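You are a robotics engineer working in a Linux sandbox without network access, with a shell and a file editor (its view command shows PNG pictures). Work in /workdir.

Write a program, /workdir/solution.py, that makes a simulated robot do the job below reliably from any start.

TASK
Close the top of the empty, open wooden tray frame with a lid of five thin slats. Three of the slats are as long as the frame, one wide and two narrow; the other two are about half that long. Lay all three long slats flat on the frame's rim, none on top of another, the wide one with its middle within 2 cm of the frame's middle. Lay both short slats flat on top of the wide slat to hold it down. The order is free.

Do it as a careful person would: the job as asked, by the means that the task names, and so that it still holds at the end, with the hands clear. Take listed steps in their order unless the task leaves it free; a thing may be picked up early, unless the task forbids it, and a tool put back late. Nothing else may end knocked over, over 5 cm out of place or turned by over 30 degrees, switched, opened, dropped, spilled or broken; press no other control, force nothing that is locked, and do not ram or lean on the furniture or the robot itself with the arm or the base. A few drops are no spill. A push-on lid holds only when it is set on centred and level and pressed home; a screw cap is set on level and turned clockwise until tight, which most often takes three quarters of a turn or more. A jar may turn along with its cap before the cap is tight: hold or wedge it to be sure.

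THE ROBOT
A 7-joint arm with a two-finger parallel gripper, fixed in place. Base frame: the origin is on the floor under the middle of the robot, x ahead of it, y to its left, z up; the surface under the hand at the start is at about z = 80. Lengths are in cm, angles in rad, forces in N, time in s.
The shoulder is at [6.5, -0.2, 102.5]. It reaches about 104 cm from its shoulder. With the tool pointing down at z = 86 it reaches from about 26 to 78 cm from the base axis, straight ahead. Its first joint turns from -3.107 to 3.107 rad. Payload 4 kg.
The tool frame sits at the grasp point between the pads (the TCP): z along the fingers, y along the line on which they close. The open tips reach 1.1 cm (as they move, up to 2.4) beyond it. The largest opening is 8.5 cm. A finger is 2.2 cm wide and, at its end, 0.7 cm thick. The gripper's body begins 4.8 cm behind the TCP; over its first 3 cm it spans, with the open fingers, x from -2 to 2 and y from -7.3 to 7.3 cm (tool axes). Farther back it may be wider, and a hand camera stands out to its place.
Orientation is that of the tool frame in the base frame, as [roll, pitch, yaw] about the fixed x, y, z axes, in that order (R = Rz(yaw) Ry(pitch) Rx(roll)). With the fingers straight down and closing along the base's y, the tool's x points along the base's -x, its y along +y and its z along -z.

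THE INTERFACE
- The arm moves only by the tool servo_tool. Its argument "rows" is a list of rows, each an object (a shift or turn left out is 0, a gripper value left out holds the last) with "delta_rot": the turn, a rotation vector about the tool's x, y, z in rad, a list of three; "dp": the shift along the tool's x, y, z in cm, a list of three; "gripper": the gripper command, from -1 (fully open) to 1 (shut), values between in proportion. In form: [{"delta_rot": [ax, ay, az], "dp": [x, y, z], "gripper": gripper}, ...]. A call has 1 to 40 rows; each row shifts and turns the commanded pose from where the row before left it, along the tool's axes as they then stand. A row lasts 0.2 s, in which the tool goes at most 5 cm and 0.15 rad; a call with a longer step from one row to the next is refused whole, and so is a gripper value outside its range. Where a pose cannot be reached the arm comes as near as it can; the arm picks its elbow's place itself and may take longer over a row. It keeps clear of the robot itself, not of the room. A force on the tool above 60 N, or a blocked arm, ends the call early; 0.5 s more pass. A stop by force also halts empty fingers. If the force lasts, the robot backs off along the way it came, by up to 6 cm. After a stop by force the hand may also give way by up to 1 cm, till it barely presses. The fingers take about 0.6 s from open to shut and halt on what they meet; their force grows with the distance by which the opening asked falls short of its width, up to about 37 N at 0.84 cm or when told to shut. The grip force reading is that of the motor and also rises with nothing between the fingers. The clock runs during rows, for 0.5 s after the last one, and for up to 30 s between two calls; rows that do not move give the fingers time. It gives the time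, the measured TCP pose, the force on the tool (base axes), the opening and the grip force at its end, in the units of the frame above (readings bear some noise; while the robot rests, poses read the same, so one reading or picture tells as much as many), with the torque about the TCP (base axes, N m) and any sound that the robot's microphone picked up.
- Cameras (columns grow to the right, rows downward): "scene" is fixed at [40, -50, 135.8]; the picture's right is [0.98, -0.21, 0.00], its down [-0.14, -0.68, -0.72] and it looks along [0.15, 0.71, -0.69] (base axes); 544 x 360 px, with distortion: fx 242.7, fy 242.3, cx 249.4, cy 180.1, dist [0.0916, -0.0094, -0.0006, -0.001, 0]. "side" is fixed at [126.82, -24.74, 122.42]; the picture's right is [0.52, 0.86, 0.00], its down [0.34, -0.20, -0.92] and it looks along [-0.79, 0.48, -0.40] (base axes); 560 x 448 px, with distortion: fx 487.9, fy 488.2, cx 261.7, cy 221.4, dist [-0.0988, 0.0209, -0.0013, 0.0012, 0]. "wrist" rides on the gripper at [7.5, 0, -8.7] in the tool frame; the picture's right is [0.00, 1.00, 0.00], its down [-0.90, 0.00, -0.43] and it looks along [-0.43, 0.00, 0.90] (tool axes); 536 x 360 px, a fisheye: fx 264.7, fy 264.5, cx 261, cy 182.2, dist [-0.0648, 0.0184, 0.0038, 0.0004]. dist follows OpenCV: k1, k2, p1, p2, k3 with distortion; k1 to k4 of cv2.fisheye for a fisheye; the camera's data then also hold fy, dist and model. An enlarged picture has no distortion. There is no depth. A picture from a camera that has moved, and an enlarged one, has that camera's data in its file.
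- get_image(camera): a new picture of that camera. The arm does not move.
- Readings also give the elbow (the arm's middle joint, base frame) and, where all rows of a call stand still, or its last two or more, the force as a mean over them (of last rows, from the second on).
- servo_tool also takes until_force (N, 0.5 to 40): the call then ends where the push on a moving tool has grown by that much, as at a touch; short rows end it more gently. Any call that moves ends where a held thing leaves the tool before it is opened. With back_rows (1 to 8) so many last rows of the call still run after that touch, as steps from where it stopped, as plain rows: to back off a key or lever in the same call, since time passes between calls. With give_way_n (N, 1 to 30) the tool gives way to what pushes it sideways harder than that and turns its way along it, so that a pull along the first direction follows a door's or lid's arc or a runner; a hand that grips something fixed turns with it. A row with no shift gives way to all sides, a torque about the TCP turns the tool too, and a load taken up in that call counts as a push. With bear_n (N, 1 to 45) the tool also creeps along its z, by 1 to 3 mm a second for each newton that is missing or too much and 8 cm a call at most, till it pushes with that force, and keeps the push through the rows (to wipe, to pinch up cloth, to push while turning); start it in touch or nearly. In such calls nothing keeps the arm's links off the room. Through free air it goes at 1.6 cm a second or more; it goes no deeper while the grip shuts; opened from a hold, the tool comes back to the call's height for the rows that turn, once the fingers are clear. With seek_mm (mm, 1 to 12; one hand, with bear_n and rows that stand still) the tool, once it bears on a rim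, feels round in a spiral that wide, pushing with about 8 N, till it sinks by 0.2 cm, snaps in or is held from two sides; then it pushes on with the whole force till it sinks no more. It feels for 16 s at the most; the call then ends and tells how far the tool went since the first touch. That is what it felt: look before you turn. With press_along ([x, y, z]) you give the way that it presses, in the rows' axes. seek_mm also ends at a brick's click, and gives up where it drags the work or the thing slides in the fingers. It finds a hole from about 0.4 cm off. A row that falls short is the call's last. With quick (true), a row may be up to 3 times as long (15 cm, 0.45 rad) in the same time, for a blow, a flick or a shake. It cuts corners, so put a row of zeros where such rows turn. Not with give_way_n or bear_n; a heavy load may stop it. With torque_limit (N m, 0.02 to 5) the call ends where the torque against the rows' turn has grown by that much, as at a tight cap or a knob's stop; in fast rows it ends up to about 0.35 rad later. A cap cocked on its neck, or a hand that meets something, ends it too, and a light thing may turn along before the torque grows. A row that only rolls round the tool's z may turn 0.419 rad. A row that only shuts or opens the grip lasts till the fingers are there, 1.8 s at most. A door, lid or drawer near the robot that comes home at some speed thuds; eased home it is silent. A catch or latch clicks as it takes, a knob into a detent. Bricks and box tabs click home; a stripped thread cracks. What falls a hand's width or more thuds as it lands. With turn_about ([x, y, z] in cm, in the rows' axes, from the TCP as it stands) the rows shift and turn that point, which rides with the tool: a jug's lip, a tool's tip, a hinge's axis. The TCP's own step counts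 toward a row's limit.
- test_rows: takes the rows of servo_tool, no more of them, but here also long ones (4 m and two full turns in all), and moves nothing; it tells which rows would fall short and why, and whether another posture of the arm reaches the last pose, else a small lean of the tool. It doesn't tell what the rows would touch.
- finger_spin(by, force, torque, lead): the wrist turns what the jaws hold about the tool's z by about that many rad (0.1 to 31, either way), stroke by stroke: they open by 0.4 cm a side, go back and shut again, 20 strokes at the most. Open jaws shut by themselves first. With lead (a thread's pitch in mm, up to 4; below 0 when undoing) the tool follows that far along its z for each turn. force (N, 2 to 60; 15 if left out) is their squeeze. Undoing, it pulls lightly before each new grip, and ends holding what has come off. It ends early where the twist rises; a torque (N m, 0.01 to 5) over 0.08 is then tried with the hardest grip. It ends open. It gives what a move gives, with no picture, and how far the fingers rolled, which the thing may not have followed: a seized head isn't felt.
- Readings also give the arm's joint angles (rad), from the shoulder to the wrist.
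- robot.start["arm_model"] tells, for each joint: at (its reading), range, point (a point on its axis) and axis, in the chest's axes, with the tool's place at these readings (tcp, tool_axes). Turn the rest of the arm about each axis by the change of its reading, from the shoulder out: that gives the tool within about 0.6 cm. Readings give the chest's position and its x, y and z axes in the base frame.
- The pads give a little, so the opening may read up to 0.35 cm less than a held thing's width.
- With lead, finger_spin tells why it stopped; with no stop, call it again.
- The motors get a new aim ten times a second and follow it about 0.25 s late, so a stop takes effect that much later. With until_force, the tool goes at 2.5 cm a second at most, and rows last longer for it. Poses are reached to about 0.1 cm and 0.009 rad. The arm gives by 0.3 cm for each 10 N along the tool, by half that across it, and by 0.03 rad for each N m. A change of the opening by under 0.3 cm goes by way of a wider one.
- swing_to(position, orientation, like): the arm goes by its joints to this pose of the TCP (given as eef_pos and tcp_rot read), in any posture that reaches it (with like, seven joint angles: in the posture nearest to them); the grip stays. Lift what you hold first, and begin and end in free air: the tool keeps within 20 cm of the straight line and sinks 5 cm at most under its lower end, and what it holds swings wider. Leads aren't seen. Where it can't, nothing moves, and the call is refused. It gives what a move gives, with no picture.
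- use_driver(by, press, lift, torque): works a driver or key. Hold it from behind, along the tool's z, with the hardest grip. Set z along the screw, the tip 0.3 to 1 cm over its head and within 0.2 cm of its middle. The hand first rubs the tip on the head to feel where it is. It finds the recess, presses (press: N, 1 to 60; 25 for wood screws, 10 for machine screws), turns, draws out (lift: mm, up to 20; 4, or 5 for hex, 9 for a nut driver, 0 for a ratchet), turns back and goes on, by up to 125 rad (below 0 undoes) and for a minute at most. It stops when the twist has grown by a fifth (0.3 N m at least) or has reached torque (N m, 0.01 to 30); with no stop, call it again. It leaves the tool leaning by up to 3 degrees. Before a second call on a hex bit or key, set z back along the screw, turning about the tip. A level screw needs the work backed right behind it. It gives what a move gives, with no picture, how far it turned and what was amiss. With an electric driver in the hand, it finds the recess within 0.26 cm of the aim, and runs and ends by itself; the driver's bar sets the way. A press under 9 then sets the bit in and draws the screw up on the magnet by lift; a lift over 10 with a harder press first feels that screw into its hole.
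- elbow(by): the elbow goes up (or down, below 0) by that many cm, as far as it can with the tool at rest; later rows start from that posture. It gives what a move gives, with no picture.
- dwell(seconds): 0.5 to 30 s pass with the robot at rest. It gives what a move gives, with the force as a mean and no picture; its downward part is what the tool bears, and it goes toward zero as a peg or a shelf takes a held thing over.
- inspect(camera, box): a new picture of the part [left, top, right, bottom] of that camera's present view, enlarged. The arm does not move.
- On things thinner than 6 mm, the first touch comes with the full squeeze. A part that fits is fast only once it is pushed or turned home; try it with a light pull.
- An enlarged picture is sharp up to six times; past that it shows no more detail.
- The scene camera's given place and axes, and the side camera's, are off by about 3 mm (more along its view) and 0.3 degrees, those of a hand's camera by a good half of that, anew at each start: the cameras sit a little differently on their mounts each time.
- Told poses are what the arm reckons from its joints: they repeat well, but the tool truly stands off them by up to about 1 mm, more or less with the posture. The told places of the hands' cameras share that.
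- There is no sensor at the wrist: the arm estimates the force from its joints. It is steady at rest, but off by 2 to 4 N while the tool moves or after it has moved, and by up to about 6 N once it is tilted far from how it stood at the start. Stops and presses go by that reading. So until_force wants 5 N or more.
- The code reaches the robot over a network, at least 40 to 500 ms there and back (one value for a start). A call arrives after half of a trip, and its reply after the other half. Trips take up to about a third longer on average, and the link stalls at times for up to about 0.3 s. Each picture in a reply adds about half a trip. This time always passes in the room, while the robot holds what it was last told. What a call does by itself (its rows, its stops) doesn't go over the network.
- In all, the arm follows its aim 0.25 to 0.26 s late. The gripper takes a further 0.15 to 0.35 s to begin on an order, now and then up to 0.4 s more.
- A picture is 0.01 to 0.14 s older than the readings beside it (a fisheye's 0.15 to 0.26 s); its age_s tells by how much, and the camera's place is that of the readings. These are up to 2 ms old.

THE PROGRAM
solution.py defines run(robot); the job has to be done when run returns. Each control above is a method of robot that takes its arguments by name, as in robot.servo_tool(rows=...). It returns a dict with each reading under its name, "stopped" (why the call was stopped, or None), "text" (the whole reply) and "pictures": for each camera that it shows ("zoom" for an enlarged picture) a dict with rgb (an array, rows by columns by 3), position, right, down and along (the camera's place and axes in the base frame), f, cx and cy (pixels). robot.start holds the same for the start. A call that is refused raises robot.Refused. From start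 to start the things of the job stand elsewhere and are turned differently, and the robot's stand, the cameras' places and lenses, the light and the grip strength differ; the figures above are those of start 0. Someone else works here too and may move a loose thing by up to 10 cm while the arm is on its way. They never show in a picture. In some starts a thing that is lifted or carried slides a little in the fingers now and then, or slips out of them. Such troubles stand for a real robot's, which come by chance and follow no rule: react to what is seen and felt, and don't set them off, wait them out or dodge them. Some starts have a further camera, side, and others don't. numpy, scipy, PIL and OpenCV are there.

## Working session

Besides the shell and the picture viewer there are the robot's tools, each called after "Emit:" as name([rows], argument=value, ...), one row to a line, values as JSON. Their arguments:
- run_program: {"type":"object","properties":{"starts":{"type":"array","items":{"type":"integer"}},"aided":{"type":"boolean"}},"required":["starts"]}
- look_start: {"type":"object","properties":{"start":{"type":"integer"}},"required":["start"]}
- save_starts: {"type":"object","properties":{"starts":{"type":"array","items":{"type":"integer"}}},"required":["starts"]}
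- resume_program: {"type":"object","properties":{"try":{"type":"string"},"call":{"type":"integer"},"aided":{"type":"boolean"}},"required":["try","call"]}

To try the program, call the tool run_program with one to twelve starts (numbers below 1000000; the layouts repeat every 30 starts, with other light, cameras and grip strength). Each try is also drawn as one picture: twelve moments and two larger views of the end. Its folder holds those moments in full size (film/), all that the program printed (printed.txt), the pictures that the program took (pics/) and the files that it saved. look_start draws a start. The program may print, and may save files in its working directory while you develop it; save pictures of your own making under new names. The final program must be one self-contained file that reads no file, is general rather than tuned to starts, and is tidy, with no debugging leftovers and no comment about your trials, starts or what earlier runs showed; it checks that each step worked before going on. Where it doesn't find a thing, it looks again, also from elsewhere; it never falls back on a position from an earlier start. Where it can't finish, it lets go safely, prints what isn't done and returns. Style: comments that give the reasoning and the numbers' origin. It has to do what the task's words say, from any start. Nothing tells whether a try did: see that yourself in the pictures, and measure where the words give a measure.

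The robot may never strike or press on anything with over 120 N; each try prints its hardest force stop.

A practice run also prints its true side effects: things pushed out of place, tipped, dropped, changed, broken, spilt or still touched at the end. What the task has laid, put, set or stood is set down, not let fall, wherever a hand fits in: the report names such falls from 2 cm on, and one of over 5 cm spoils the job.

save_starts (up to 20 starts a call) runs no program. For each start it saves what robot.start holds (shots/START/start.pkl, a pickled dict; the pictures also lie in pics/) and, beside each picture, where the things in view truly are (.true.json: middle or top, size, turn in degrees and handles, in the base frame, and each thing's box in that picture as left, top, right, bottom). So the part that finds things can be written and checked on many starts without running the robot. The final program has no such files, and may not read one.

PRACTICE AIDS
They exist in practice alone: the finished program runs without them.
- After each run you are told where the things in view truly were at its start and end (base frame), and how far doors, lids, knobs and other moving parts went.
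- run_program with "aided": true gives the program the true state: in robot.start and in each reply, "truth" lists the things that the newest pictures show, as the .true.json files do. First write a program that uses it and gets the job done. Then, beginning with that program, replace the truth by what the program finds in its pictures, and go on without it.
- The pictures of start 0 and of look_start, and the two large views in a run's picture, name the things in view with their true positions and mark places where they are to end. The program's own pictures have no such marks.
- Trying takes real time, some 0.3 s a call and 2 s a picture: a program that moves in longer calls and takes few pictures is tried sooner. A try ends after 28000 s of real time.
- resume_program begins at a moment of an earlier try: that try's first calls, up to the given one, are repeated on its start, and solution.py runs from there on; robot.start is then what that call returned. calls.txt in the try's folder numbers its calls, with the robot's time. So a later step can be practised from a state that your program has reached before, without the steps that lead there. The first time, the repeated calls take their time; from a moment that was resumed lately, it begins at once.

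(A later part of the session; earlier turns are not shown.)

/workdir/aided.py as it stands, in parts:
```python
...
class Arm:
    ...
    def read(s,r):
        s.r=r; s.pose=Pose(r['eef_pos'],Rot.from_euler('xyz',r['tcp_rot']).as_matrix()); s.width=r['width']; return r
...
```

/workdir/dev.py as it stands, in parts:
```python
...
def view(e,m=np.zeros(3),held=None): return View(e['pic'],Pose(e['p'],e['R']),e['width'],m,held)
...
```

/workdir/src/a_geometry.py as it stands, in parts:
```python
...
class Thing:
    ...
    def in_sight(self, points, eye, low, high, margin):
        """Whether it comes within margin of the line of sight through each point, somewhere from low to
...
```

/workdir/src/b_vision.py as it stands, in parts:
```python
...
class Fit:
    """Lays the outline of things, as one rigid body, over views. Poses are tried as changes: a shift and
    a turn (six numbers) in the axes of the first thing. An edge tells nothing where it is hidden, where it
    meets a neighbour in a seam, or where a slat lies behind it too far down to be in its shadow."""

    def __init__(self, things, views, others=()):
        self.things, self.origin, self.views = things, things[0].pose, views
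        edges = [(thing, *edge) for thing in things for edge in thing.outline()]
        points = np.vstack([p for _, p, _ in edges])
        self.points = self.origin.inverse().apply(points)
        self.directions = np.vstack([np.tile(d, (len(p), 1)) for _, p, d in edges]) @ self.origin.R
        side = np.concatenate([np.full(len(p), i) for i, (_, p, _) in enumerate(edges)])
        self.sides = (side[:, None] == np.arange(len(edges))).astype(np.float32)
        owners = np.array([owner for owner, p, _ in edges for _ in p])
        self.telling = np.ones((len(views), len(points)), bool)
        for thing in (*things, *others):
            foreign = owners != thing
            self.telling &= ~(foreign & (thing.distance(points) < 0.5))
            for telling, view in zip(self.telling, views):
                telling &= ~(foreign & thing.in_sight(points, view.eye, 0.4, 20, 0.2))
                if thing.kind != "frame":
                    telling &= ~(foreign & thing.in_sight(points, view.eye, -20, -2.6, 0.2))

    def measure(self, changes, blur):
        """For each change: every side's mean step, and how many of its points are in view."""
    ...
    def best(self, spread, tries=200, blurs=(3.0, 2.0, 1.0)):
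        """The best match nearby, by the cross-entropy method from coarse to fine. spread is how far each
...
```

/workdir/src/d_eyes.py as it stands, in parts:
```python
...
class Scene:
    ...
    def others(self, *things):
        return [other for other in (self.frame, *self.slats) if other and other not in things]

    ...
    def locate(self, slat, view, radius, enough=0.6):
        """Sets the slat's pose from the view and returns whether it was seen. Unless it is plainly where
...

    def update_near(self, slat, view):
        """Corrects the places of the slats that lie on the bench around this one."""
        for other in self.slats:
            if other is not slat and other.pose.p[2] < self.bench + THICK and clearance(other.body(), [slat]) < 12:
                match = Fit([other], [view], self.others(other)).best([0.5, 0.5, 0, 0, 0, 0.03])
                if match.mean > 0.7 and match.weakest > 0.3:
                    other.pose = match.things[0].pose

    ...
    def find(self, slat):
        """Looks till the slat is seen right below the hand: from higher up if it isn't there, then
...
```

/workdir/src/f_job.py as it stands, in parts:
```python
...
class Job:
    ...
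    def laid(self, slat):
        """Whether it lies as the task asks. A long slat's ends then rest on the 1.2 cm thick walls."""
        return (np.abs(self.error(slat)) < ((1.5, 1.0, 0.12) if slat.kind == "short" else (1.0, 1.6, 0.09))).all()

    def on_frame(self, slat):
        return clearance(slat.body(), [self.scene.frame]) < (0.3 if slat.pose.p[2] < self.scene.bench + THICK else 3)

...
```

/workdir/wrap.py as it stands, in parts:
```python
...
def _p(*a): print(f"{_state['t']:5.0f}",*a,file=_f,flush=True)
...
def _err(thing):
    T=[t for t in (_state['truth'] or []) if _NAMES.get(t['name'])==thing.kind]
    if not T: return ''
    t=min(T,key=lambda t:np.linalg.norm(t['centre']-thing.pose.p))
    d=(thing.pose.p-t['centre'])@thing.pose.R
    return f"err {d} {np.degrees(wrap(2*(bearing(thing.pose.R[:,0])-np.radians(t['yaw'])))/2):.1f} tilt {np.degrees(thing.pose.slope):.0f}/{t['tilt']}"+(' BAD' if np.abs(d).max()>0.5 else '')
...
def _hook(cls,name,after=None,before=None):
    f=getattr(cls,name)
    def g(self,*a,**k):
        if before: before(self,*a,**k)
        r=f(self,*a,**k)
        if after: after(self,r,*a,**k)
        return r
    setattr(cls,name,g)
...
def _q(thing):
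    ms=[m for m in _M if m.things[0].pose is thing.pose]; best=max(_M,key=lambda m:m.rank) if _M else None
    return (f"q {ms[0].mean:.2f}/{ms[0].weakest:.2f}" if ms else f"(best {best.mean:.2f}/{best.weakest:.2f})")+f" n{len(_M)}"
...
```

```bash
cd /workdir && cat src/e_hand.py src/f_job.py
```

```text
# ---------------------------------------------------------------- handling one slat

RELEASE = 0.5  # the fingers open this much to let go; a smaller change would go by way of a wide opening


class Hand:
    """Picks slats up, sets them down and slides them, keeping the fingers clear of everything else."""

    def __init__(self, arm, scene):
        self.arm, self.scene = arm, scene
        self.litter = np.zeros((0, 3))
        self.grip = None  # while a slat is held: the tool's pose in the slat's axes

    def clear(self, tool, opening, slat, margin):
        points = tool.apply(hand_points(opening))
        return points[:, 2].min() > self.scene.bench + 0.02 and clearance(points, self.scene.others(slat)) > margin

    def litter_near(self, points):
        """A measure of how much litter lies within 1 cm of the points that are low enough to touch it."""
        points = points[points[:, 2] < self.scene.bench + 2]
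        if not len(points) or not len(self.litter):
            return 0
        gaps = cKDTree(points[:, :2]).query(self.litter[:, :2])[0]
        return min(1, (gaps < 1).sum() / 8)  # eight points are half a square cm

    # ---- planning

    def landing(self, slat, grip, places):
        """The tool's pose that sets the slat down on one of the places, and where the slat then lies.
        A roll about its lower edge brings the wrist within reach, or lifts a finger over a neighbour."""
        options = []
        for (cost, place, support), roll in itertools.product(places, np.radians(np.arange(-24, 25, 2))):
            edge = np.clip(-np.sign(roll) * slat.half[1], *support)
            for half_turn in (Pose(), HALF_TURN):
                tool = place.rolled(roll, [0, edge, -THICK / 2]) @ half_turn @ grip
                if self.arm.reaches(tool.shifted(UP)):
                    options.append((cost + 6 * abs(roll) + 0.3 * abs(self.arm.heading(tool)), tool, place))
        for _, tool, place in sorted(options, key=lambda option: option[0]):
            if self.clear(tool, 2 * slat.half[1] + RELEASE, slat, 0.08):
                return tool, place
        return None

    def grasp(self, slat, pose, places):
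        """The best way to take the slat, if it lay at pose, such that it can be set down too:
        (the tool's pose, that pose in the slat's axes, the opening), or None."""
        width, options = 2 * slat.half[1], []
        offsets = [x for x in (0, 2, -2, 4, -4, 6, -6, 8, -8) if abs(x) < slat.half[0] - 2]
        for tilt, offset in itertools.product(np.radians([0, 10, 20, 30, 40]), offsets):
            # Tilting along the slat brings the wrist nearer. The lowest corner of the shut
            # fingers stays 0.15 above the slat's underside.
            axes = DOWN @ turn(tilt * Y)
            tip = np.array([offset, 0, 0.15 + 1.1 * np.sin(tilt) - THICK / 2])
            grip = Pose(tip - tip_reach(width) * axes[:, 2], axes)
            # A slight roll gains a little more reach; the slat follows it as the fingers shut.
            for roll, half_turn in itertools.product(np.radians([0, 4, -4, 8, -8]), (Pose(), HALF_TURN)):
                tool = pose.rolled(roll, [0, -np.sign(roll) * width / 2, -THICK / 2]) @ half_turn @ grip
                if self.arm.reaches(tool):
                    for spare, penalty in ((1.8, 0), (1.0, 1.0)):
                        cost = 4 * tilt + 0.25 * abs(offset) + 12 * abs(roll) + 0.3 * abs(self.arm.heading(tool))
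                        cost += penalty + 3 * self.litter_near(tool.apply(hand_points(width + spare)))
                        options.append((cost, tool, grip, width + spare))
        lands = functools.lru_cache(None)(lambda grip: self.landing(slat, grip, places))
        for _, tool, grip, opening in sorted(options, key=lambda option: option[0]):
            if self.clear(tool, opening, slat, 0.35) and lands(grip):
                return tool, grip, opening
        return None

    def stroke(self, slat, way, distance):
        """How to slide a flat slat by distance along the level direction way, with the sides of the
        fingers: (the tool's first and last pose, the opening), or None. Two fingers keep it straight."""
        along, across = np.abs(way @ slat.pose.R)[:2]
        depth, openings = (slat.half[1], (7.5, 4.0)) if across > along else (slat.half[0], (2.0, 0.0))
        outward = np.sign(way @ (slat.pose.p - self.arm.shoulder))
        for opening, tilt in itertools.product(openings, np.radians(np.arange(0, 50, 5))):
            axes = turn(bearing(outward * way) * UP) @ DOWN @ turn(tilt * Y)
            # The outline of a fingertip, with its lowest point 0.3 above the slat's underside,
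            # tells where it meets the slat.
            tip = np.array([(x, 0, tip_reach(opening) - z) for x in np.linspace(-1.1, 1.1, 12)
                            for z in np.linspace(0, 2, 21)]) @ axes.T
            height = 0.3 - THICK / 2 - tip[:, 2].min()
            lead = (tip[tip[:, 2] + height < THICK / 2] @ way).max()
            touch = Pose(slat.pose.p - (depth + lead) * way + height * UP, axes)
            # A slat that lies askew comes nearer to one of the fingers.
            first = touch.shifted(-(0.8 + (opening / 2 + 1.5) * min(along, across)) * way)
            last = touch.shifted(distance * way)
            tools = [Pose(p, axes) for p in np.linspace(first.p, last.p, 6)]
            if all(self.arm.reaches(tool.shifted(UP)) and self.clear(tool, opening, slat, 0.15) for tool in tools):
                return first, last, opening
        return None

    # ---- acting

    def slide(self, slat, way, distance, stroke):
        arm, (first, last, opening) = self.arm, stroke
        self.scene.travel(first.shifted(2 * UP), opening)
        if not arm.feel(first, 0.4):
            raise Setback("the fingers met something on their way down")
        arm.move(last, step=0.3, touch=10)
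        slat.pose = slat.pose.shifted(max(0, distance - (last.p - arm.pose.p) @ way) * way)
        arm.move(arm.aim.shifted(-0.5 * way))

    def free(self, slat, places):
        """Slides a slat that can't be taken where it lies to the nearest place where it can, keeping off
        the litter and, as the bench's edges aren't known, toward the other things."""
        others = self.scene.others(slat)
        middle = np.mean([thing.pose.p for thing in others], axis=0)
        options = []
        for way, distance in itertools.product((X, -X, Y, -Y), range(3, 14, 2)):
            way = slat.pose.R @ way
            swept = np.vstack([slat.body() + way * gone for gone in range(2, distance + 1)])
            if clearance(swept, others) > 0.5:
                cost = distance + 0.7 * np.linalg.norm(slat.pose.p + distance * way - middle)
                options.append((cost + 15 * self.litter_near(swept), way, distance))
        for _, way, distance in sorted(options, key=lambda option: option[0]):
            stroke = self.stroke(slat, way, distance)
            # A slide may end 1 cm short.
            if stroke and self.grasp(slat, slat.pose.shifted((distance - 1) * way), places):
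                return self.slide(slat, way, distance, stroke)
        raise Stuck(f"a {slat.kind} slat lies where the hand can't take it")

    def pick(self, slat, places):
        arm, scene, doubted = self.arm, self.scene, np.zeros(3)
        for _ in range(6):
            view = scene.find(slat)
            scene.update_near(slat, view)
            self.litter = view.litter(np.array([*slat.pose.p[:2], scene.bench + 0.2]), [slat, *scene.others(slat)])
            grasp = self.grasp(slat, slat.pose, places)
            if not grasp:
                if slat.pose.p[2] > scene.bench + THICK:
                    raise Stuck(f"a {slat.kind} slat has fallen where the hand can't take it")
                self.free(slat, places)
                continue
            tool, grip, opening = grasp
            scene.travel(tool.shifted(4 * UP), opening)
            # The slat may have been moved while the hand came down, so it gets a last look from close by.
            shift = scene.confirm(slat, scene.snap())
            if shift or np.linalg.norm(slat.pose.p - doubted) < 0.5:
                break
            doubted = slat.pose.p
        else:
            raise Setback("the slat was not where it had been seen")
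        tool = (shift or Pose()) @ tool
        arm.move(tool.shifted(1.6 * UP), step=1.2)
        if not arm.feel(tool, 0.45):
            raise Setback("the fingers met something on their way down")
        arm.grip(0)
        if not self.holds(slat):
            arm.grip(opening)
            raise Setback("the fingers missed the slat")
        # Where the hand stopped short, it holds the slat that much higher up.
        self.grip = grip.shifted([0, 0, arm.pose.p[2] - tool.p[2]])

    def holds(self, slat):
        return abs(self.arm.opening - 2 * slat.half[1]) < 0.45  # the pads give by up to 0.35

    def bring(self, slat, *goals, step=3.0):
        """Moves the held slat."""
        try:
            self.arm.move(*goals, step=step, rest=1)
        finally:
            self.track(slat)

    def track(self, slat):
        """Keeps the held slat's pose, or guesses where it lies if it has slipped out."""
        slat.pose = self.arm.pose @ self.grip.inverse()
        if self.arm.lost or not self.holds(slat):
            slat.pose, self.grip = resting(slat, self.scene.others(slat), self.scene.bench).pose, None
            if self.arm.opening > 1:
                self.arm.grip(min(OPEN, self.arm.opening + RELEASE))
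            raise Setback("the slat slipped out of the fingers")

    def carry(self, slat, tool):
        """Carries the slat to above the tool's pose: low over the open bench, and 2.5 cm above everything
        else, which leaves room for it to sag in the fingers."""
        arm, others = self.arm, self.scene.others(slat)

        def body(pose):
            return slat.at(pose @ self.grip.inverse()).body()

        def raised(pose):
            return arm.drawn_in(pose.shifted(max(2, self.scene.top(slat) + 2.5 - body(pose)[:, 2].min()) * UP))

        lifted, above = arm.drawn_in(arm.aim.shifted(3.5 * UP)), raised(tool)
        for share in (0.6, 0.4, 0.2, 0):
            climbed = raised(arm.join((1 - share) * arm.split(lifted) + share * arm.split(above)).shifted(-9 * UP))
            if all(clearance(body(pose), others) > 2 for pose in arm.path(lifted, [climbed], 1.5)):
                break
        self.bring(slat, lifted, step=1.2)
        self.bring(slat, climbed, above)

    def set_down(self, slat, tool, place):
        """Lowers the slat till it is borne, and lets go. It may have slid down in the fingers by 1 cm."""
        self.bring(slat, tool.shifted(1.8 * UP), step=1.2)
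        self.arm.feel(tool.shifted(-0.5 * UP), 1.5)
        self.track(slat)
        self.arm.grip(2 * slat.half[1] + RELEASE)
        slat.pose, self.grip = place, None


# ---------------------------------------------------------------- the job

class Slat(Thing):
    """A slat with its slot (x, y in the frame's axes, y away from the robot)."""

    def __init__(self, thing, slot):
        super().__init__(thing.kind, thing.pose)
        self.slot, self.home, self.nudges = slot, thing.pose, 0


class Job:
    """The long slats are 15.2 cm wide together, on a frame of 15, which leaves no room for a finger
    between them. So each is set down beside its slot and then slid up to its neighbour, from the far
    side to the near one. The short slats go end to end along the wide one."""

    def __init__(self, robot):
        self.arm = Arm(robot)
        self.scene = Scene(robot, self.arm)
        self.hand = Hand(self.arm, self.scene)

    def begin(self):
        scene = self.scene
        for _ in range(3):
            scene.frame, scene.slats = None, []
            scene.frame, *scene.slats = scene.survey(["frame", "wide", "narrow", "narrow", "short", "short"])
            if scene.calibrate():
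                break
        else:
            raise Stuck("the frame is not seen well enough")
        frame = scene.frame
        if frame.pose.R[:, 1] @ (frame.pose.p - self.arm.shoulder) < 0:
            frame.pose = frame.pose @ HALF_TURN
        wide, narrow, short = ([s for s in scene.slats if s.kind == kind] for kind in ("wide", "narrow", "short"))
        # The nearer narrow slat goes first: it allows the handier grip, which the far slot needs, and
        # makes room to slide the other. Each short slat goes to the end that is nearer to it.
        narrow.sort(key=lambda slat: self.arm.split(slat.pose)[0])
        short.sort(key=lambda slat: slat.pose.p @ frame.pose.R[:, 0])
        # The narrow slots are 0.1 cm too tight, so that the slats end up touching.
        scene.slats = [Slat(narrow[0], (0, 5.2)), Slat(wide[0], (0, 0)), Slat(narrow[1], (0, -5.2)),
                       Slat(short[0], (-6.7, 0)), Slat(short[1], (6.7, 0))]

    def slot_pose(self, slat):
        frame, (x, y) = self.scene.frame, slat.slot
        if slat.kind != "short":
            return frame.pose @ Pose([x, y, frame.half[2] + THICK / 2])
        wide = frame.pose.inverse().apply(self.scene.slats[1].pose.p)
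        return frame.pose @ Pose([x, np.clip(wide[1], -2, 2), frame.half[2] + 1.5 * THICK])

    def error(self, slat):
        """How far a slat is off its slot: along, across and in angle; endless unless it is flat at its height."""
        off = self.slot_pose(slat).inverse() @ slat.pose
        if abs(off.p[2]) > 0.3 or off.slope > 0.03:
            return np.full(3, np.inf)
        return np.array([*off.p[:2], wrap(2 * bearing(off.R[:, 0])) / 2])

    def laid(self, slat):
        """Whether it lies as the task asks. A long slat's ends then rest on the 1.2 cm thick walls."""
        return (np.abs(self.error(slat)) < ((1.5, 1.0, 0.12) if slat.kind == "short" else (1.0, 1.6, 0.09))).all()

    def on_frame(self, slat):
        return clearance(slat.body(), [self.scene.frame]) < (0.3 if slat.pose.p[2] < self.scene.bench + THICK else 3)

    def places(self, slat):
        """Where the slat may be set down for its slot: (cost, pose, from which y to which it is borne).
        Its middle stays 0.9 cm inside the frame's edge."""
        slot, y, side = self.slot_pose(slat), slat.slot[1], self.scene.frame.half[1]
        if slat.kind == "short":
            return [(0, slot, (-np.inf, np.inf))]
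        shifts = [gap if y > 0 else -gap for gap in (0, 0.7, 1.35, 1.9, 2.4, 3.0)]
        return [(0.3 * abs(shift), slot @ Pose([0, shift, 0]), (-side - y - shift, side - y - shift))
                for shift in shifts if abs(y + shift) < side - 0.9]

    def follow_frame(self, view, but):
        """Whether the view shows that the frame, with what is laid on it, has been moved."""
        laid = [slat for slat in self.scene.slats if slat is not but and self.laid(slat)]
        return self.scene.follow([self.scene.frame, *laid], view)

    def check_lid(self, newest):
        """Looks where the slats on the frame are, the newest first."""
        scene = self.scene
        view = scene.look_at(scene.frame.pose.shifted(3 * UP))
        self.follow_frame(view, newest)
        far, wide, near = scene.slats[:3]
        for slat in sorted(scene.slats, key=lambda slat: (slat is not newest, slat is wide)):
            # Between its neighbours the wide slat shows no edges, and has no room to move either.
            flanked = slat is wide and all(abs(self.error(other)[1]) < 0.6 for other in (far, near))
            if self.on_frame(slat) and not (flanked and self.laid(wide)) and not scene.locate(slat, view, 12, 0.4):
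                scene.find(slat)

    def lay(self, slat):
        hand, scene = self.hand, self.scene
        hand.pick(slat, self.places(slat))
        if not self.on_frame(slat):
            slat.home = slat.pose
        for _ in range(3):
            landing = hand.landing(slat, hand.grip, self.places(slat))
            if not landing:
                raise Setback("the slot can't be reached with this grip")
            hand.carry(slat, landing[0])
            # The frame may have been moved while the slat was on its way.
            if not self.follow_frame(scene.snap(held=slat), slat):
                hand.set_down(slat, *landing)
                return self.check_lid(slat)
        raise Setback("the frame was not where it had been seen")

    def put_back(self, slat):
        """Takes a slat back to where it lay on the bench."""
        hand, home = self.hand, [(0, slat.home, (-np.inf, np.inf))]
        if not hand.grip:
            hand.pick(slat, home)
        landing = hand.landing(slat, hand.grip, home)
        if not landing:
            raise Stuck(f"there is no room to put a {slat.kind} slat back")
        hand.carry(slat, landing[0])
        hand.set_down(slat, *landing)

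    def nudge(self, slat):
        """Slides a long slat that lies on the rim into its slot. Returns whether there was that to do."""
        along, across, angle = self.error(slat)
        if slat.kind == "short" or slat.nudges >= 3 or abs(along) > 1.3 or abs(across) > 4 or abs(angle) > 0.2:
            return False
        axes = self.scene.frame.pose.R
        wanted = [(-np.sign(along) * axes[:, 0], abs(along))] if abs(along) > 0.7 else []
        if abs(across) > 0.45 or abs(angle) > 0.035:
            wanted.append((-np.sign(across) * axes[:, 1], abs(across)))
        for way, distance in wanted:
            stroke = self.hand.stroke(slat, way, distance)
            if stroke:
                slat.nudges += 1
                self.hand.slide(slat, way, distance, stroke)
                self.check_lid(slat)
                return True
        return False

    def step(self):
        """Does the next thing that the lid lacks. Returns False once it lacks nothing."""
        slats = self.scene.slats
        for index, slat in enumerate(slats):
            self.current = slat
            if self.nudge(slat):
                return True
            if not self.laid(slat):
                strays = [later for later in slats[index + 1:] if self.on_frame(later) and not self.laid(later)]
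                if strays:
                    self.current = max(strays, key=lambda stray: stray.pose.p[2])
                    self.put_back(self.current)
                    self.check_lid(None)
                else:
                    slat.nudges = 0
                    self.lay(slat)
                return True
        return False

    def recover(self, slat):
        if self.hand.grip:
            self.put_back(slat)
        self.scene.find(slat)
        self.check_lid(None)

    def run(self):
        self.begin()
        trouble = False
        for _ in range(30):  # five slats and two slides take seven steps
            try:
                if trouble:
                    trouble = False
                    self.recover(self.current)
                elif not self.step():
                    return
            except Setback as setback:
                print(f"Setback with a {self.current.kind} slat: {setback}")
                trouble = True
        raise Stuck("too many setbacks")

    def let_go(self):
        """Sets down what the hand still holds, right where it is, and takes the hand clear."""
        arm = self.arm
        if self.hand.grip:
            arm.feel(arm.aim.shifted((self.scene.bench + 1.7 - arm.aim.p[2]) * UP), 0.5)
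            arm.grip(min(OPEN, arm.opening + 2 * RELEASE))
        self.scene.rise()


def run(robot):
    job = Job(robot)
    try:
        job.run()
        print("The lid is laid.")
    except (Stuck, Setback, robot.Refused) as reason:
        left = [slat.kind for slat in job.scene.slats if not isinstance(slat, Slat) or not job.laid(slat)]
        print(f"Not finished, as {reason}. Slats not laid: {', '.join(left) or 'all'}.")
        with contextlib.suppress(Setback, robot.Refused):
            job.let_go()
```

```bash
cd /workdir && cat wrap.py dev.py t8.py pics.py score.py build.sh
```

```text
# ======== development logging (not part of the final program)
import pickle
_f=open('trace.txt','w'); _log=[]; _state={'truth':None,'t':0}
np.set_printoptions(precision=2,suppress=True,linewidth=200)
def _p(*a): print(f"{_state['t']:5.0f}",*a,file=_f,flush=True)
_NAMES={'tray frame':'frame','wide slat':'wide','long slat':'narrow','short slat':'short'}
def _err(thing):
    T=[t for t in (_state['truth'] or []) if _NAMES.get(t['name'])==thing.kind]
    if not T: return ''
    t=min(T,key=lambda t:np.linalg.norm(t['centre']-thing.pose.p))
    d=(thing.pose.p-t['centre'])@thing.pose.R
    return f"err {d} {np.degrees(wrap(2*(bearing(thing.pose.R[:,0])-np.radians(t['yaw'])))/2):.1f} tilt {np.degrees(thing.pose.slope):.0f}/{t['tilt']}"+(' BAD' if np.abs(d).max()>0.5 else '')
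class _Robot:
    def __init__(s,r): s.r=r; s.start=r.start; s.Refused=r.Refused; s.n=0
    def servo_tool(s,**k):
        r=s.r.servo_tool(**k); _state['t']=r['time_s']; s.n+=1
        extra=[l[:150] for l in r['text'].split('\n') if ':' not in l or 'reach' in l or 'sound' in l or 'hear' in l]
        _p(f"    #{s.n} rows {len(k['rows'])} {k.get('until_force','')} p",np.array(r['eef_pos']),'w',r['width'],'F',r['wrist_force'],'q',np.round(r['joint angles'],1),(r['stopped'] or '')[:70],*extra)
        return r
    def get_image(s,**k):
        r=s.r.get_image(**k); _state['truth']=r.get('truth'); s.n+=1; return r
def _hook(cls,name,after=None,before=None):
    f=getattr(cls,name)
    def g(self,*a,**k):
        if before: before(self,*a,**k)
        r=f(self,*a,**k)
        if after: after(self,r,*a,**k)
        return r
    setattr(cls,name,g)
def _snap(s,v,held=None):
    import sys
    tag=sys._getframe(2).f_code.co_name
    if tag=='look_at': tag=sys._getframe(3).f_code.co_name
    _log.append(dict(tag=tag,pic=v.picture,truth=_state['truth'] or [],p=s.arm.pose.p,R=s.arm.pose.R,width=s.arm.opening,mount=s.mount,held=held and s.slats.index(held),
        model=[(t.kind,t.pose.p,t.pose.R) for t in s.others()]))
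    _p(f'  PIC {len(_log)-1} {tag}')
_hook(Scene,'snap',_snap)
_M=[]
_hook(Fit,'match',lambda s,m,*a:_M.append(m))
def _q(thing):
    ms=[m for m in _M if m.things[0].pose is thing.pose]; best=max(_M,key=lambda m:m.rank) if _M else None
    return (f"q {ms[0].mean:.2f}/{ms[0].weakest:.2f}" if ms else f"(best {best.mean:.2f}/{best.weakest:.2f})")+f" n{len(_M)}"
_clear=lambda *a,**k:_M.clear()
_hook(Scene,'survey',lambda s,r,*a:[_p('SURVEY',t.kind,t.pose.p,_q(t)) for t in r],_clear)
_hook(Scene,'calibrate',lambda s,r:_p('CALIB',r,s.mount,s.bench,_err(s.frame)))
_hook(Scene,'locate',lambda s,r,slat,*a:_p('  LOCATE',slat.kind,r,slat.pose.p,_q(slat),_err(slat)),_clear)
_hook(Scene,'confirm',lambda s,r,slat,*a:_p('  CONFIRM',r is not None,_q(slat),_err(slat)),_clear)
_hook(Scene,'follow',lambda s,r,th,*a,**k:_p('  FOLLOW',r,len(th),f'old {_M[0].mean:.2f} new {_M[1].mean:.2f}',(_M[1].things[0].pose.p-_M[0].things[0].pose.p)[:2],_q(th[0]),_err(th[0])),_clear)
_hook(Hand,'grasp',lambda s,r,slat,*a:_p('  GRASP',r and f"tilt {np.degrees(r[1].slope):.0f} x {r[1].p[0]:.1f} roll {np.degrees((r[0]@r[1].inverse()).slope):.0f} open {r[2]:.1f} h {s.arm.heading(r[0]):.1f} stretch {s.arm.stretch(r[0]):.1f}"))
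_hook(Hand,'slide',before=lambda s,slat,way,d,st:_p('SLIDE',slat.kind,way,round(d,2),st[2]))
_hook(Hand,'set_down',before=lambda s,slat,tool,place:_p(f'  SET roll {np.degrees((tool@s.grip.inverse()).slope):.0f}',tool.p))
_hook(Job,'lay',before=lambda s,slat:_p('LAY',slat.kind,slat.slot))
_hook(Job,'put_back',before=lambda s,slat:_p('PUTBACK',slat.kind))
_hook(Job,'recover',before=lambda s,slat:_p('RECOVER',slat.kind))
_hook(Job,'check_lid',lambda s,r,n:_p('LID',*[s.error(x) for x in s.scene.slats if s.on_frame(x)]))
_run=run
def run(robot):
    try: _run(_Robot(robot))
    finally: pickle.dump(_log,open('log.pkl','wb'))
import glob,pickle,time
exec(''.join(open(f).read() for f in sorted(glob.glob('src/*.py'))))
NAMES={'tray frame':'frame','wide slat':'wide','long slat':'narrow','short slat':'short'}
def truth(e): return [Thing(NAMES[t['name']],Pose(t['centre'],turn(np.radians(t['yaw'])*UP))) for t in e['truth'] if t['name'] in NAMES and np.hypot(*t['centre'][:2])<98]
def view(e,m=np.zeros(3),held=None): return View(e['pic'],Pose(e['p'],e['R']),e['width'],m,held)
def mount(L):
    E=[]
    for e in L:
        if e['tag']!='slat': continue
        v=view(e); aim=v.tool.apply([-1.5,0,15]); t=min(truth(e),key=lambda t:np.linalg.norm(t.pose.p-aim))
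        if t.pose.p[2]>80.7 or np.linalg.norm((t.pose.p-aim)[:2])>3: continue
        E.append((t.pose.p-Fit([t],[v]).best([.3,.3,.3,0,0,.02]).things[0].pose.p)@v.tool.R)
    return np.median(E,0)
def draw(v,things,colors=((0,0,255),),mask=True):
    im=v.picture['rgb'][:,:,::-1].copy()
    if mask:
        c,_=cv2.findContours((v.valid>0.5).astype(np.uint8),cv2.RETR_LIST,cv2.CHAIN_APPROX_NONE); cv2.drawContours(im,c,-1,(255,200,0),1)
    for i,t in enumerate(things):
        for p,_ in t.outline(0.8):
            for q in v.project(p): cv2.circle(im,tuple(np.round(q).astype(int).tolist()),1,colors[i%len(colors)],-1)
    return im
def sheet(ims,name='v/sheet.png',cols=3):
    ims=list(ims)
    while len(ims)%cols: ims.append(ims[0]*0)
    cv2.imwrite(name,np.vstack([np.hstack(ims[i:i+cols]) for i in range(0,len(ims),cols)]))
def off(a,b):
    D=b.inverse()@a; return np.r_[D.p,np.degrees(wrap(2*bearing(D.R[:,0]))/2)]
class Stub:
    start=pickle.load(open('shots/0/start.pkl','rb'))
np.set_printoptions(precision=2,suppress=True,linewidth=200)
# replay: locate every slat that is on the frame, from near-true beliefs
exec(open('dev.py').read())
import sys
rng=np.random.default_rng(0)
for d in sorted(sum([glob.glob(f'runs/{a}*/log.pkl') for a in sys.argv[1:]],[])):
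    L=pickle.load(open(d,'rb')); out=[]; known={}
    for i,e in enumerate(L[:45]):
        if e['tag']!='check_lid': continue
        T=truth(e); tilts=[t['tilt'] for t in e['truth'] if 'slat' in t['name']]
        if any(2<t<178 for t in tilts): continue
        S=Scene(Stub,Arm(Stub)); S.frame=[t for t in T if t.kind=='frame'][0]; tr=[t for t in T if t.kind!='frame']
        S.slats=[t.at(t.pose@Pose([*rng.normal(0,.12,2),0],turn(UP*rng.normal(0,.005)))) for t in tr]; v=view(e,e['mount'])
        on=[t for t in tr if t.pose.p[2]>84]
        for s,t in zip(S.slats,tr):
            if t.pose.p[2]<84: continue
            if s.kind=='wide' and sum(o.kind=='narrow' and np.linalg.norm(o.pose.p-t.pose.p)<5.9 for o in on)==2: continue
            near=Fit([s],[v],S.others(s)).best([0.5, 0.4, 0, 0, 0, 0.03])
            ok=S.locate(s,v,12,0.4); o=off(s.pose,t.pose)
            out.append((near.mean,near.weakest,*np.abs(o)))
            if not ok or np.abs(o[:3]).max()>0.35 or near.mean<0.65: print('   ',i,s.kind,ok,o,near.sides,'%.2f/%.2f'%(near.mean,near.weakest),np.degrees(s.pose.slope).round())
    out=np.array(out); print(d,len(out),'min q',out[:,:2].min(0),'max err',out[:,2:].max(0),flush=True)
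exec(open('dev.py').read())
import sys
ims=[]
for a in sys.argv[1:]:
    r,s,i=a.split(':')[:3]; e=pickle.load(open(f'runs/{r}_start{s}/log.pkl','rb'))[int(i)]
    v=view(e,e['mount']); im=draw(v,[Thing(k,Pose(p,R)) for k,p,R in e['model']] if a.count(':')>2 else [],mask=False); cv2.putText(im,f"{a} {e['tag']}",(5,20),0,0.6,(0,255,255),2); ims.append(im)
sheet(ims)
# judge runs from the logged truth (aided runs) and summarise traces
import sys,glob,pickle,re,numpy as np
for d in sorted(glob.glob(f'runs/{sys.argv[1]}_*'),key=lambda s:int(s.split('start')[1])):
    tr=open(d+'/trace.txt').read().split('\n')
    c=lambda k:sum(k in l for l in tr)
    mins=lambda k:min([(float(m.group(1)),float(m.group(2))) for l in tr if k in l for m in [re.search(r'(?:q|best) (-?[\d.]+)/(-?[\d.]+)',l)] if m] or [(0,0)])
    print(d[5:],'lay',c('LAY'),'slide',c('SLIDE'),'rec',c('RECOVER'),'BAD',c('BAD'),'confF',c('CONFIRM False'),'locF',len([l for l in tr if 'LOCATE' in l and 'False' in l]),'follow',c('FOLLOW True')-2,'surveys',c('survey'),
      'minq loc',mins('LOCATE'),'conf',mins('CONFIRM'),'foll',mins('FOLLOW'),'surv',mins('SURVEY'))
cd /workdir
cat src/*.py > final.py
if [ "$1" = final ]; then cp final.py solution.py; else cat final.py wrap.py > solution.py; fi
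python3 -m py_compile solution.py && wc -l final.py
```

```bash
cd /workdir && python3 pics.py 009:25:28 009:25:38 009:25:28:m 009:25:38:m 009:25:22 009:25:22:m && grep -v '   #' runs/009_start25/trace.txt | sed -n 1,200p | tail -90
```

```text
  250   PIC 34 survey
  254   PIC 35 survey
  257   PIC 36 survey
  266 RECOVER short
  272   PIC 37 find
  272   LOCATE short True [60.08 24.26 86.4 ] q 0.84/0.67 n3 err [ 0.18 -0.02 -0.  ] 0.0 tilt 0/0
  274   PIC 38 check_lid
  274   FOLLOW False 5 old 0.70 new 0.71 [0.03 0.02] (best 0.71/0.04) n2 err [ 0.01 -0.18  0.  ] 0.3 tilt 0/0
  274   LOCATE narrow False [68.74 27.1  84.75] (best 0.72/0.09) n27 err [ 0.01  0.07 -0.47] -0.1 tilt 12/0
  278   PIC 39 find
  278   LOCATE narrow False [68.74 27.1  84.75] (best 0.74/0.10) n27 err [ 0.01  0.07 -0.47] -0.1 tilt 12/0
  283   PIC 40 find
  283   LOCATE narrow False [68.74 27.1  84.75] (best 0.71/0.08) n27 err [ 0.01  0.07 -0.47] -0.1 tilt 12/0
  290   PIC 41 survey
  293   PIC 42 survey
  297   PIC 43 survey
  300   PIC 44 survey
  308   PIC 45 survey
  317 RECOVER short
  323   PIC 46 find
  323   LOCATE short True [60.08 24.26 86.4 ] q 0.85/0.65 n3 err [ 0.18 -0.02 -0.  ] 0.1 tilt 0/0
  324   PIC 47 check_lid
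  324   FOLLOW False 5 old 0.74 new 0.74 [ 0.01 -0.  ] (best 0.74/0.17) n2 err [ 0.01 -0.18  0.  ] 0.3 tilt 0/0
  324   LOCATE narrow False [68.74 27.1  84.75] (best 0.73/0.69) n27 err [ 0.01  0.07 -0.47] -0.1 tilt 12/0
  329   PIC 48 find
  329   LOCATE narrow True [68.71 27.09 84.77] q 0.64/0.22 n27 err [ 0.03  0.04 -0.46] 0.0 tilt 15/0
  329   LOCATE narrow True [59.34 32.66 85.2 ] q 0.72/0.65 n3 err [ 0.12 -0.11 -0.  ] -0.1 tilt 0/0
  329   LOCATE short True [67.33 35.63 86.4 ] q 0.85/0.71 n3 err [ 0.09 -0.03 -0.  ] 0.6 tilt 0/0
  329   LOCATE short True [60.04 24.25 86.4 ] q 0.84/0.74 n3 err [ 0.21 -0.05 -0.  ] 0.1 tilt 0/0
  329   LOCATE wide False [63.82 29.85 85.2 ] (best 0.82/0.75) n27 err [ 0.14 -0.12 -0.  ] -0.2 tilt 0/0
  336   PIC 49 find
  336   LOCATE wide True [65.22 32.18 81.29] q 0.79/0.69 n27 err [-2.87  0.45 -3.68] 0.3 tilt 11/0 BAD
  340   PIC 50 find
  340   LOCATE wide False [65.22 32.18 81.29] (best 0.79/0.60) n27 err [-2.87  0.45 -3.68] 0.3 tilt 11/0 BAD
  344   PIC 51 find
  344   LOCATE wide False [65.22 32.18 81.29] (best 0.81/0.73) n27 err [-2.87  0.45 -3.68] 0.3 tilt 11/0 BAD
  352   PIC 52 survey
  356   PIC 53 survey
  359   PIC 54 survey
  362   PIC 55 survey
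  366   PIC 56 survey
  375 RECOVER short
  380   PIC 57 find
  380   LOCATE short True [60.07 24.25 86.4 ] q 0.85/0.68 n3 err [ 0.2  -0.03 -0.  ] 0.1 tilt 0/0
  382   PIC 58 check_lid
  382   FOLLOW False 4 old 0.74 new 0.75 [-0.03 -0.08] (best 0.75/0.03) n2 err [ 0.01 -0.18  0.  ] 0.3 tilt 0/0
  382   LOCATE narrow False [68.71 27.09 84.77] (best 0.71/0.08) n27 err [ 0.03  0.04 -0.46] 0.0 tilt 15/0
  386   PIC 59 find
  386   LOCATE narrow False [68.71 27.09 84.77] (best 0.73/0.09) n27 err [ 0.03  0.04 -0.46] 0.0 tilt 15/0
  390   PIC 60 find
  390   LOCATE narrow False [68.71 27.09 84.77] (best 0.72/0.08) n27 err [ 0.03  0.04 -0.46] 0.0 tilt 15/0
  398   PIC 61 survey
  401   PIC 62 survey
  404   PIC 63 survey
  408   PIC 64 survey
  416   PIC 65 survey
  425 RECOVER short
  431   PIC 66 find
  431   LOCATE short True [60.06 24.25 86.4 ] q 0.85/0.71 n3 err [ 0.21 -0.04 -0.  ] 0.3 tilt 0/0
  432   PIC 67 check_lid
  432   FOLLOW False 4 old 0.73 new 0.76 [-0.01 -0.09] (best 0.76/0.08) n2 err [ 0.01 -0.18  0.  ] 0.3 tilt 0/0
  432   LOCATE narrow False [68.71 27.09 84.77] (best 0.72/0.08) n27 err [ 0.03  0.04 -0.46] 0.0 tilt 15/0
  437   PIC 68 find
  437   LOCATE narrow False [68.71 27.09 84.77] (best 0.73/0.07) n27 err [ 0.03  0.04 -0.46] 0.0 tilt 15/0
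  441   PIC 69 find
  441   LOCATE narrow True [64.44 31.4  85.2 ] q 0.69/0.65 n27 err [-1.59  4.86 -0.  ] 0.1 tilt 0/0 BAD
  446   PIC 70 find
  446   LOCATE narrow False [64.44 31.4  85.2 ] (best 0.77/0.55) n27 err [-1.59  4.86 -0.  ] 0.1 tilt 0/0 BAD
  450   PIC 71 find
  450   LOCATE narrow False [64.44 31.4  85.2 ] (best 0.71/0.09) n27 err [-1.59  4.86 -0.  ] 0.1 tilt 0/0 BAD
  458   PIC 72 survey
  461   PIC 73 survey
  464   PIC 74 survey
  467   PIC 75 survey
  471   PIC 76 survey
  480 RECOVER short
  485   PIC 77 find
  485   LOCATE short True [60.1  24.31 86.4 ] q 0.84/0.64 n3 err [ 0.13 -0.04 -0.  ] -0.1 tilt 0/0
  487   PIC 78 check_lid
  487   FOLLOW False 4 old 0.56 new 0.57 [ 0.03 -0.06] (best 0.57/-0.16) n5 err [ 0.01 -0.18  0.  ] 0.3 tilt 0/0
  487   LOCATE narrow False [64.44 31.4  85.2 ] (best 0.72/0.08) n27 err [-1.59  4.86 -0.  ] 0.1 tilt 0/0 BAD
  492   PIC 79 find
  492   LOCATE narrow False [64.44 31.4  85.2 ] (best 0.76/0.58) n27 err [-1.59  4.86 -0.  ] 0.1 tilt 0/0 BAD
  496   PIC 80 find
  496   LOCATE narrow False [64.44 31.4  85.2 ] (best 0.72/0.09) n27 err [-1.59  4.86 -0.  ] 0.1 tilt 0/0 BAD
  504   PIC 81 survey
  507   PIC 82 survey
  510   PIC 83 survey
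  514   PIC 84 survey
  517   PIC 85 survey
```

View /workdir/v/sheet.png

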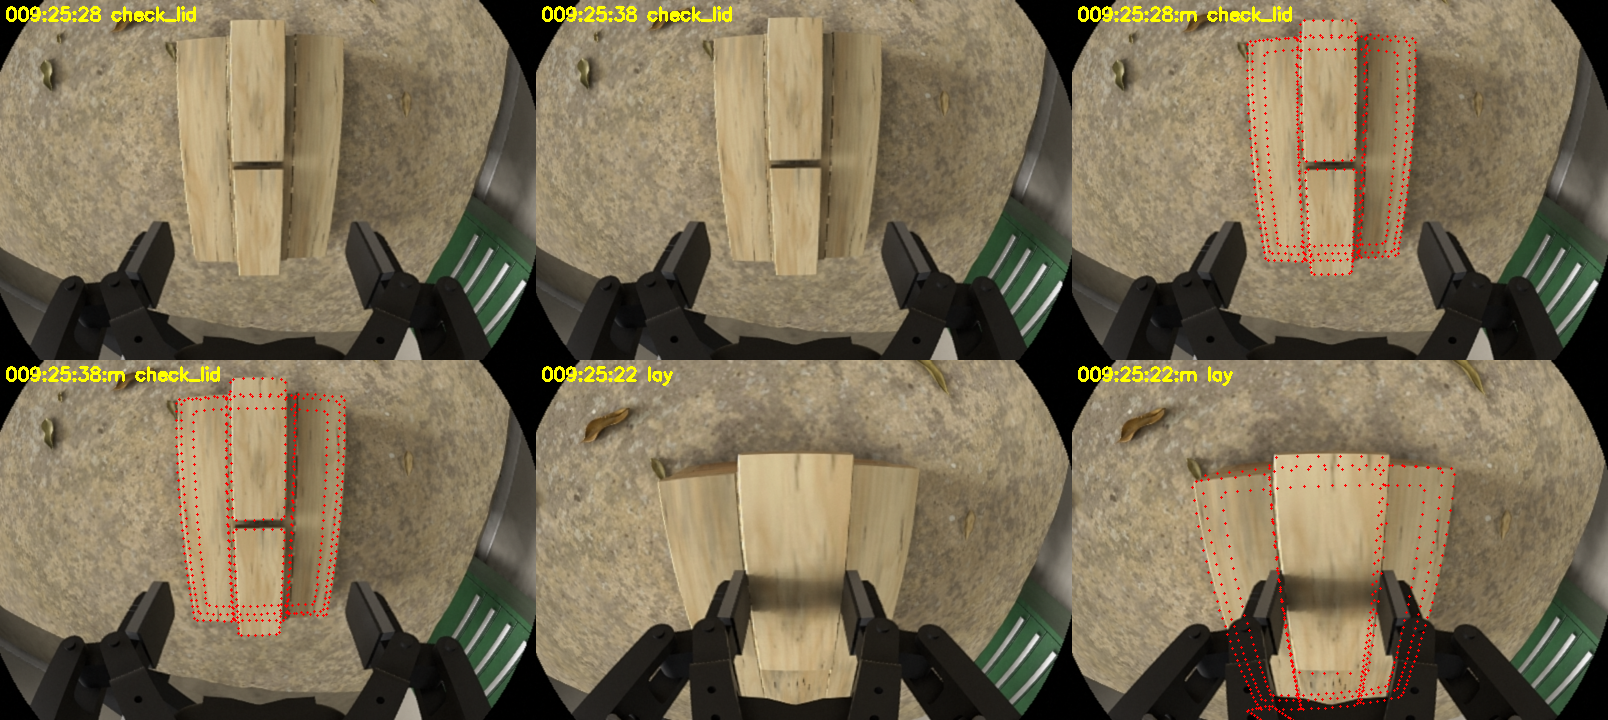

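```bash
cd /workdir && python3 - <<'E'
import re
def sub(f,a,b):
    s=open(f).read(); assert s.count(a)==1,(f,a,s.count(a)); open(f,'w').write(s.replace(a,b))
sub('src/b_vision.py','''                if thing.kind != "frame":
                    telling &= ~(foreign & thing.in_sight(points, view.eye, -20, -2.6, 0.2))
''','''                if thing.kind != "frame":
                    behind = thing.in_sight(points, view.eye, -20, 0, 0.25)
                    telling &= ~(foreign & behind & ~thing.in_sight(points, view.eye, -2.6, 0, -0.25))
''')
sub('src/b_vision.py','''An edge tells nothing where it is hidden, where it
    meets a neighbour in a seam, or where a slat lies behind it too far down to be in its shadow."""''',
'''An edge tells nothing where it is hidden, where it
    meets a neighbour in a seam, where another slat's edge lies right behind it, or where a slat lies behind
    it too far down to be in its shadow."""''')
sub('src/d_eyes.py','''    def update_near(self''','''    def unmoved(self, slat, view):
        """Whether the view agrees that a slat is still about where it was last seen; its pose is corrected.
        A modest match will do, as its ends may lie in the shadow of what was laid since."""
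        match = Fit([slat], [view], self.others(slat)).best([0.4, 0.4, 0, 0, 0, 0.02])
        if match.mean > 0.5:
            slat.pose = match.things[0].pose
        return match.mean > 0.5 or not match.sides

    def update_near(self''')
sub('src/f_job.py','''            if self.on_frame(slat) and not (flanked and self.laid(wide)) and not scene.locate(slat, view, 12, 0.4):
                scene.find(slat)
''','''            if not self.on_frame(slat) or (flanked and self.laid(wide)):
                continue
            if (slat is newest or not scene.unmoved(slat, view)) and not scene.locate(slat, view, 12, 0.4):
                scene.find(slat)
''')
s=open('wrap.py').read()
s=s.replace("_hook(Scene,'confirm'","_hook(Scene,'unmoved',lambda s,r,slat,*a:_p('  UNMOVED',slat.kind,r,_q(slat),_err(slat)),_clear)\n_hook(Scene,'confirm'")
open('wrap.py','w').write(s)
E
time python3 t8.py 008 009
```

```text
runs/008_start1/log.pkl 21 min q [0.81 0.47] max err [0.06 0.11 0.   0.72]
runs/008_start2/log.pkl 17 min q [0.82 0.64] max err [0.15 0.14 0.   0.38]
runs/009_start11/log.pkl 5 min q [0.72 0.2 ] max err [0.08 0.19 0.   0.81]
runs/009_start12/log.pkl 14 min q [0.75 0.37] max err [0.12 0.17 0.   0.74]
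runs/009_start13/log.pkl 20 min q [0.77 0.52] max err [0.14 0.09 0.   0.84]
runs/009_start21/log.pkl 19 min q [0.74 0.43] max err [0.12 0.14 0.   0.95]
runs/009_start24/log.pkl 17 min q [0.76 0.63] max err [0.2  0.09 0.   0.69]
    28 narrow True [0.73 0.07 0.   0.14] 3 0.57/0.03 0.0
    38 narrow True [0.67 0.1  0.   0.14] 3 0.54/-0.00 0.0
runs/009_start25/log.pkl 21 min q [ 0.54 -0.05] max err [0.73 0.1  0.   0.68]
runs/009_start27/log.pkl 18 min q [0.77 0.38] max err [0.21 0.07 0.   0.31]
runs/009_start3/log.pkl 14 min q [0.81 0.51] max err [0.17 0.09 0.   0.9 ]
runs/009_start7/log.pkl 5 min q [0.7  0.38] max err [0.11 0.03 0.   0.55]
runs/009_start8/log.pkl 16 min q [0.82 0.64] max err [0.09 0.04 0.   0.5 ]
real	0m30.641s
user	0m29.933s
sys	0m0.333s
```

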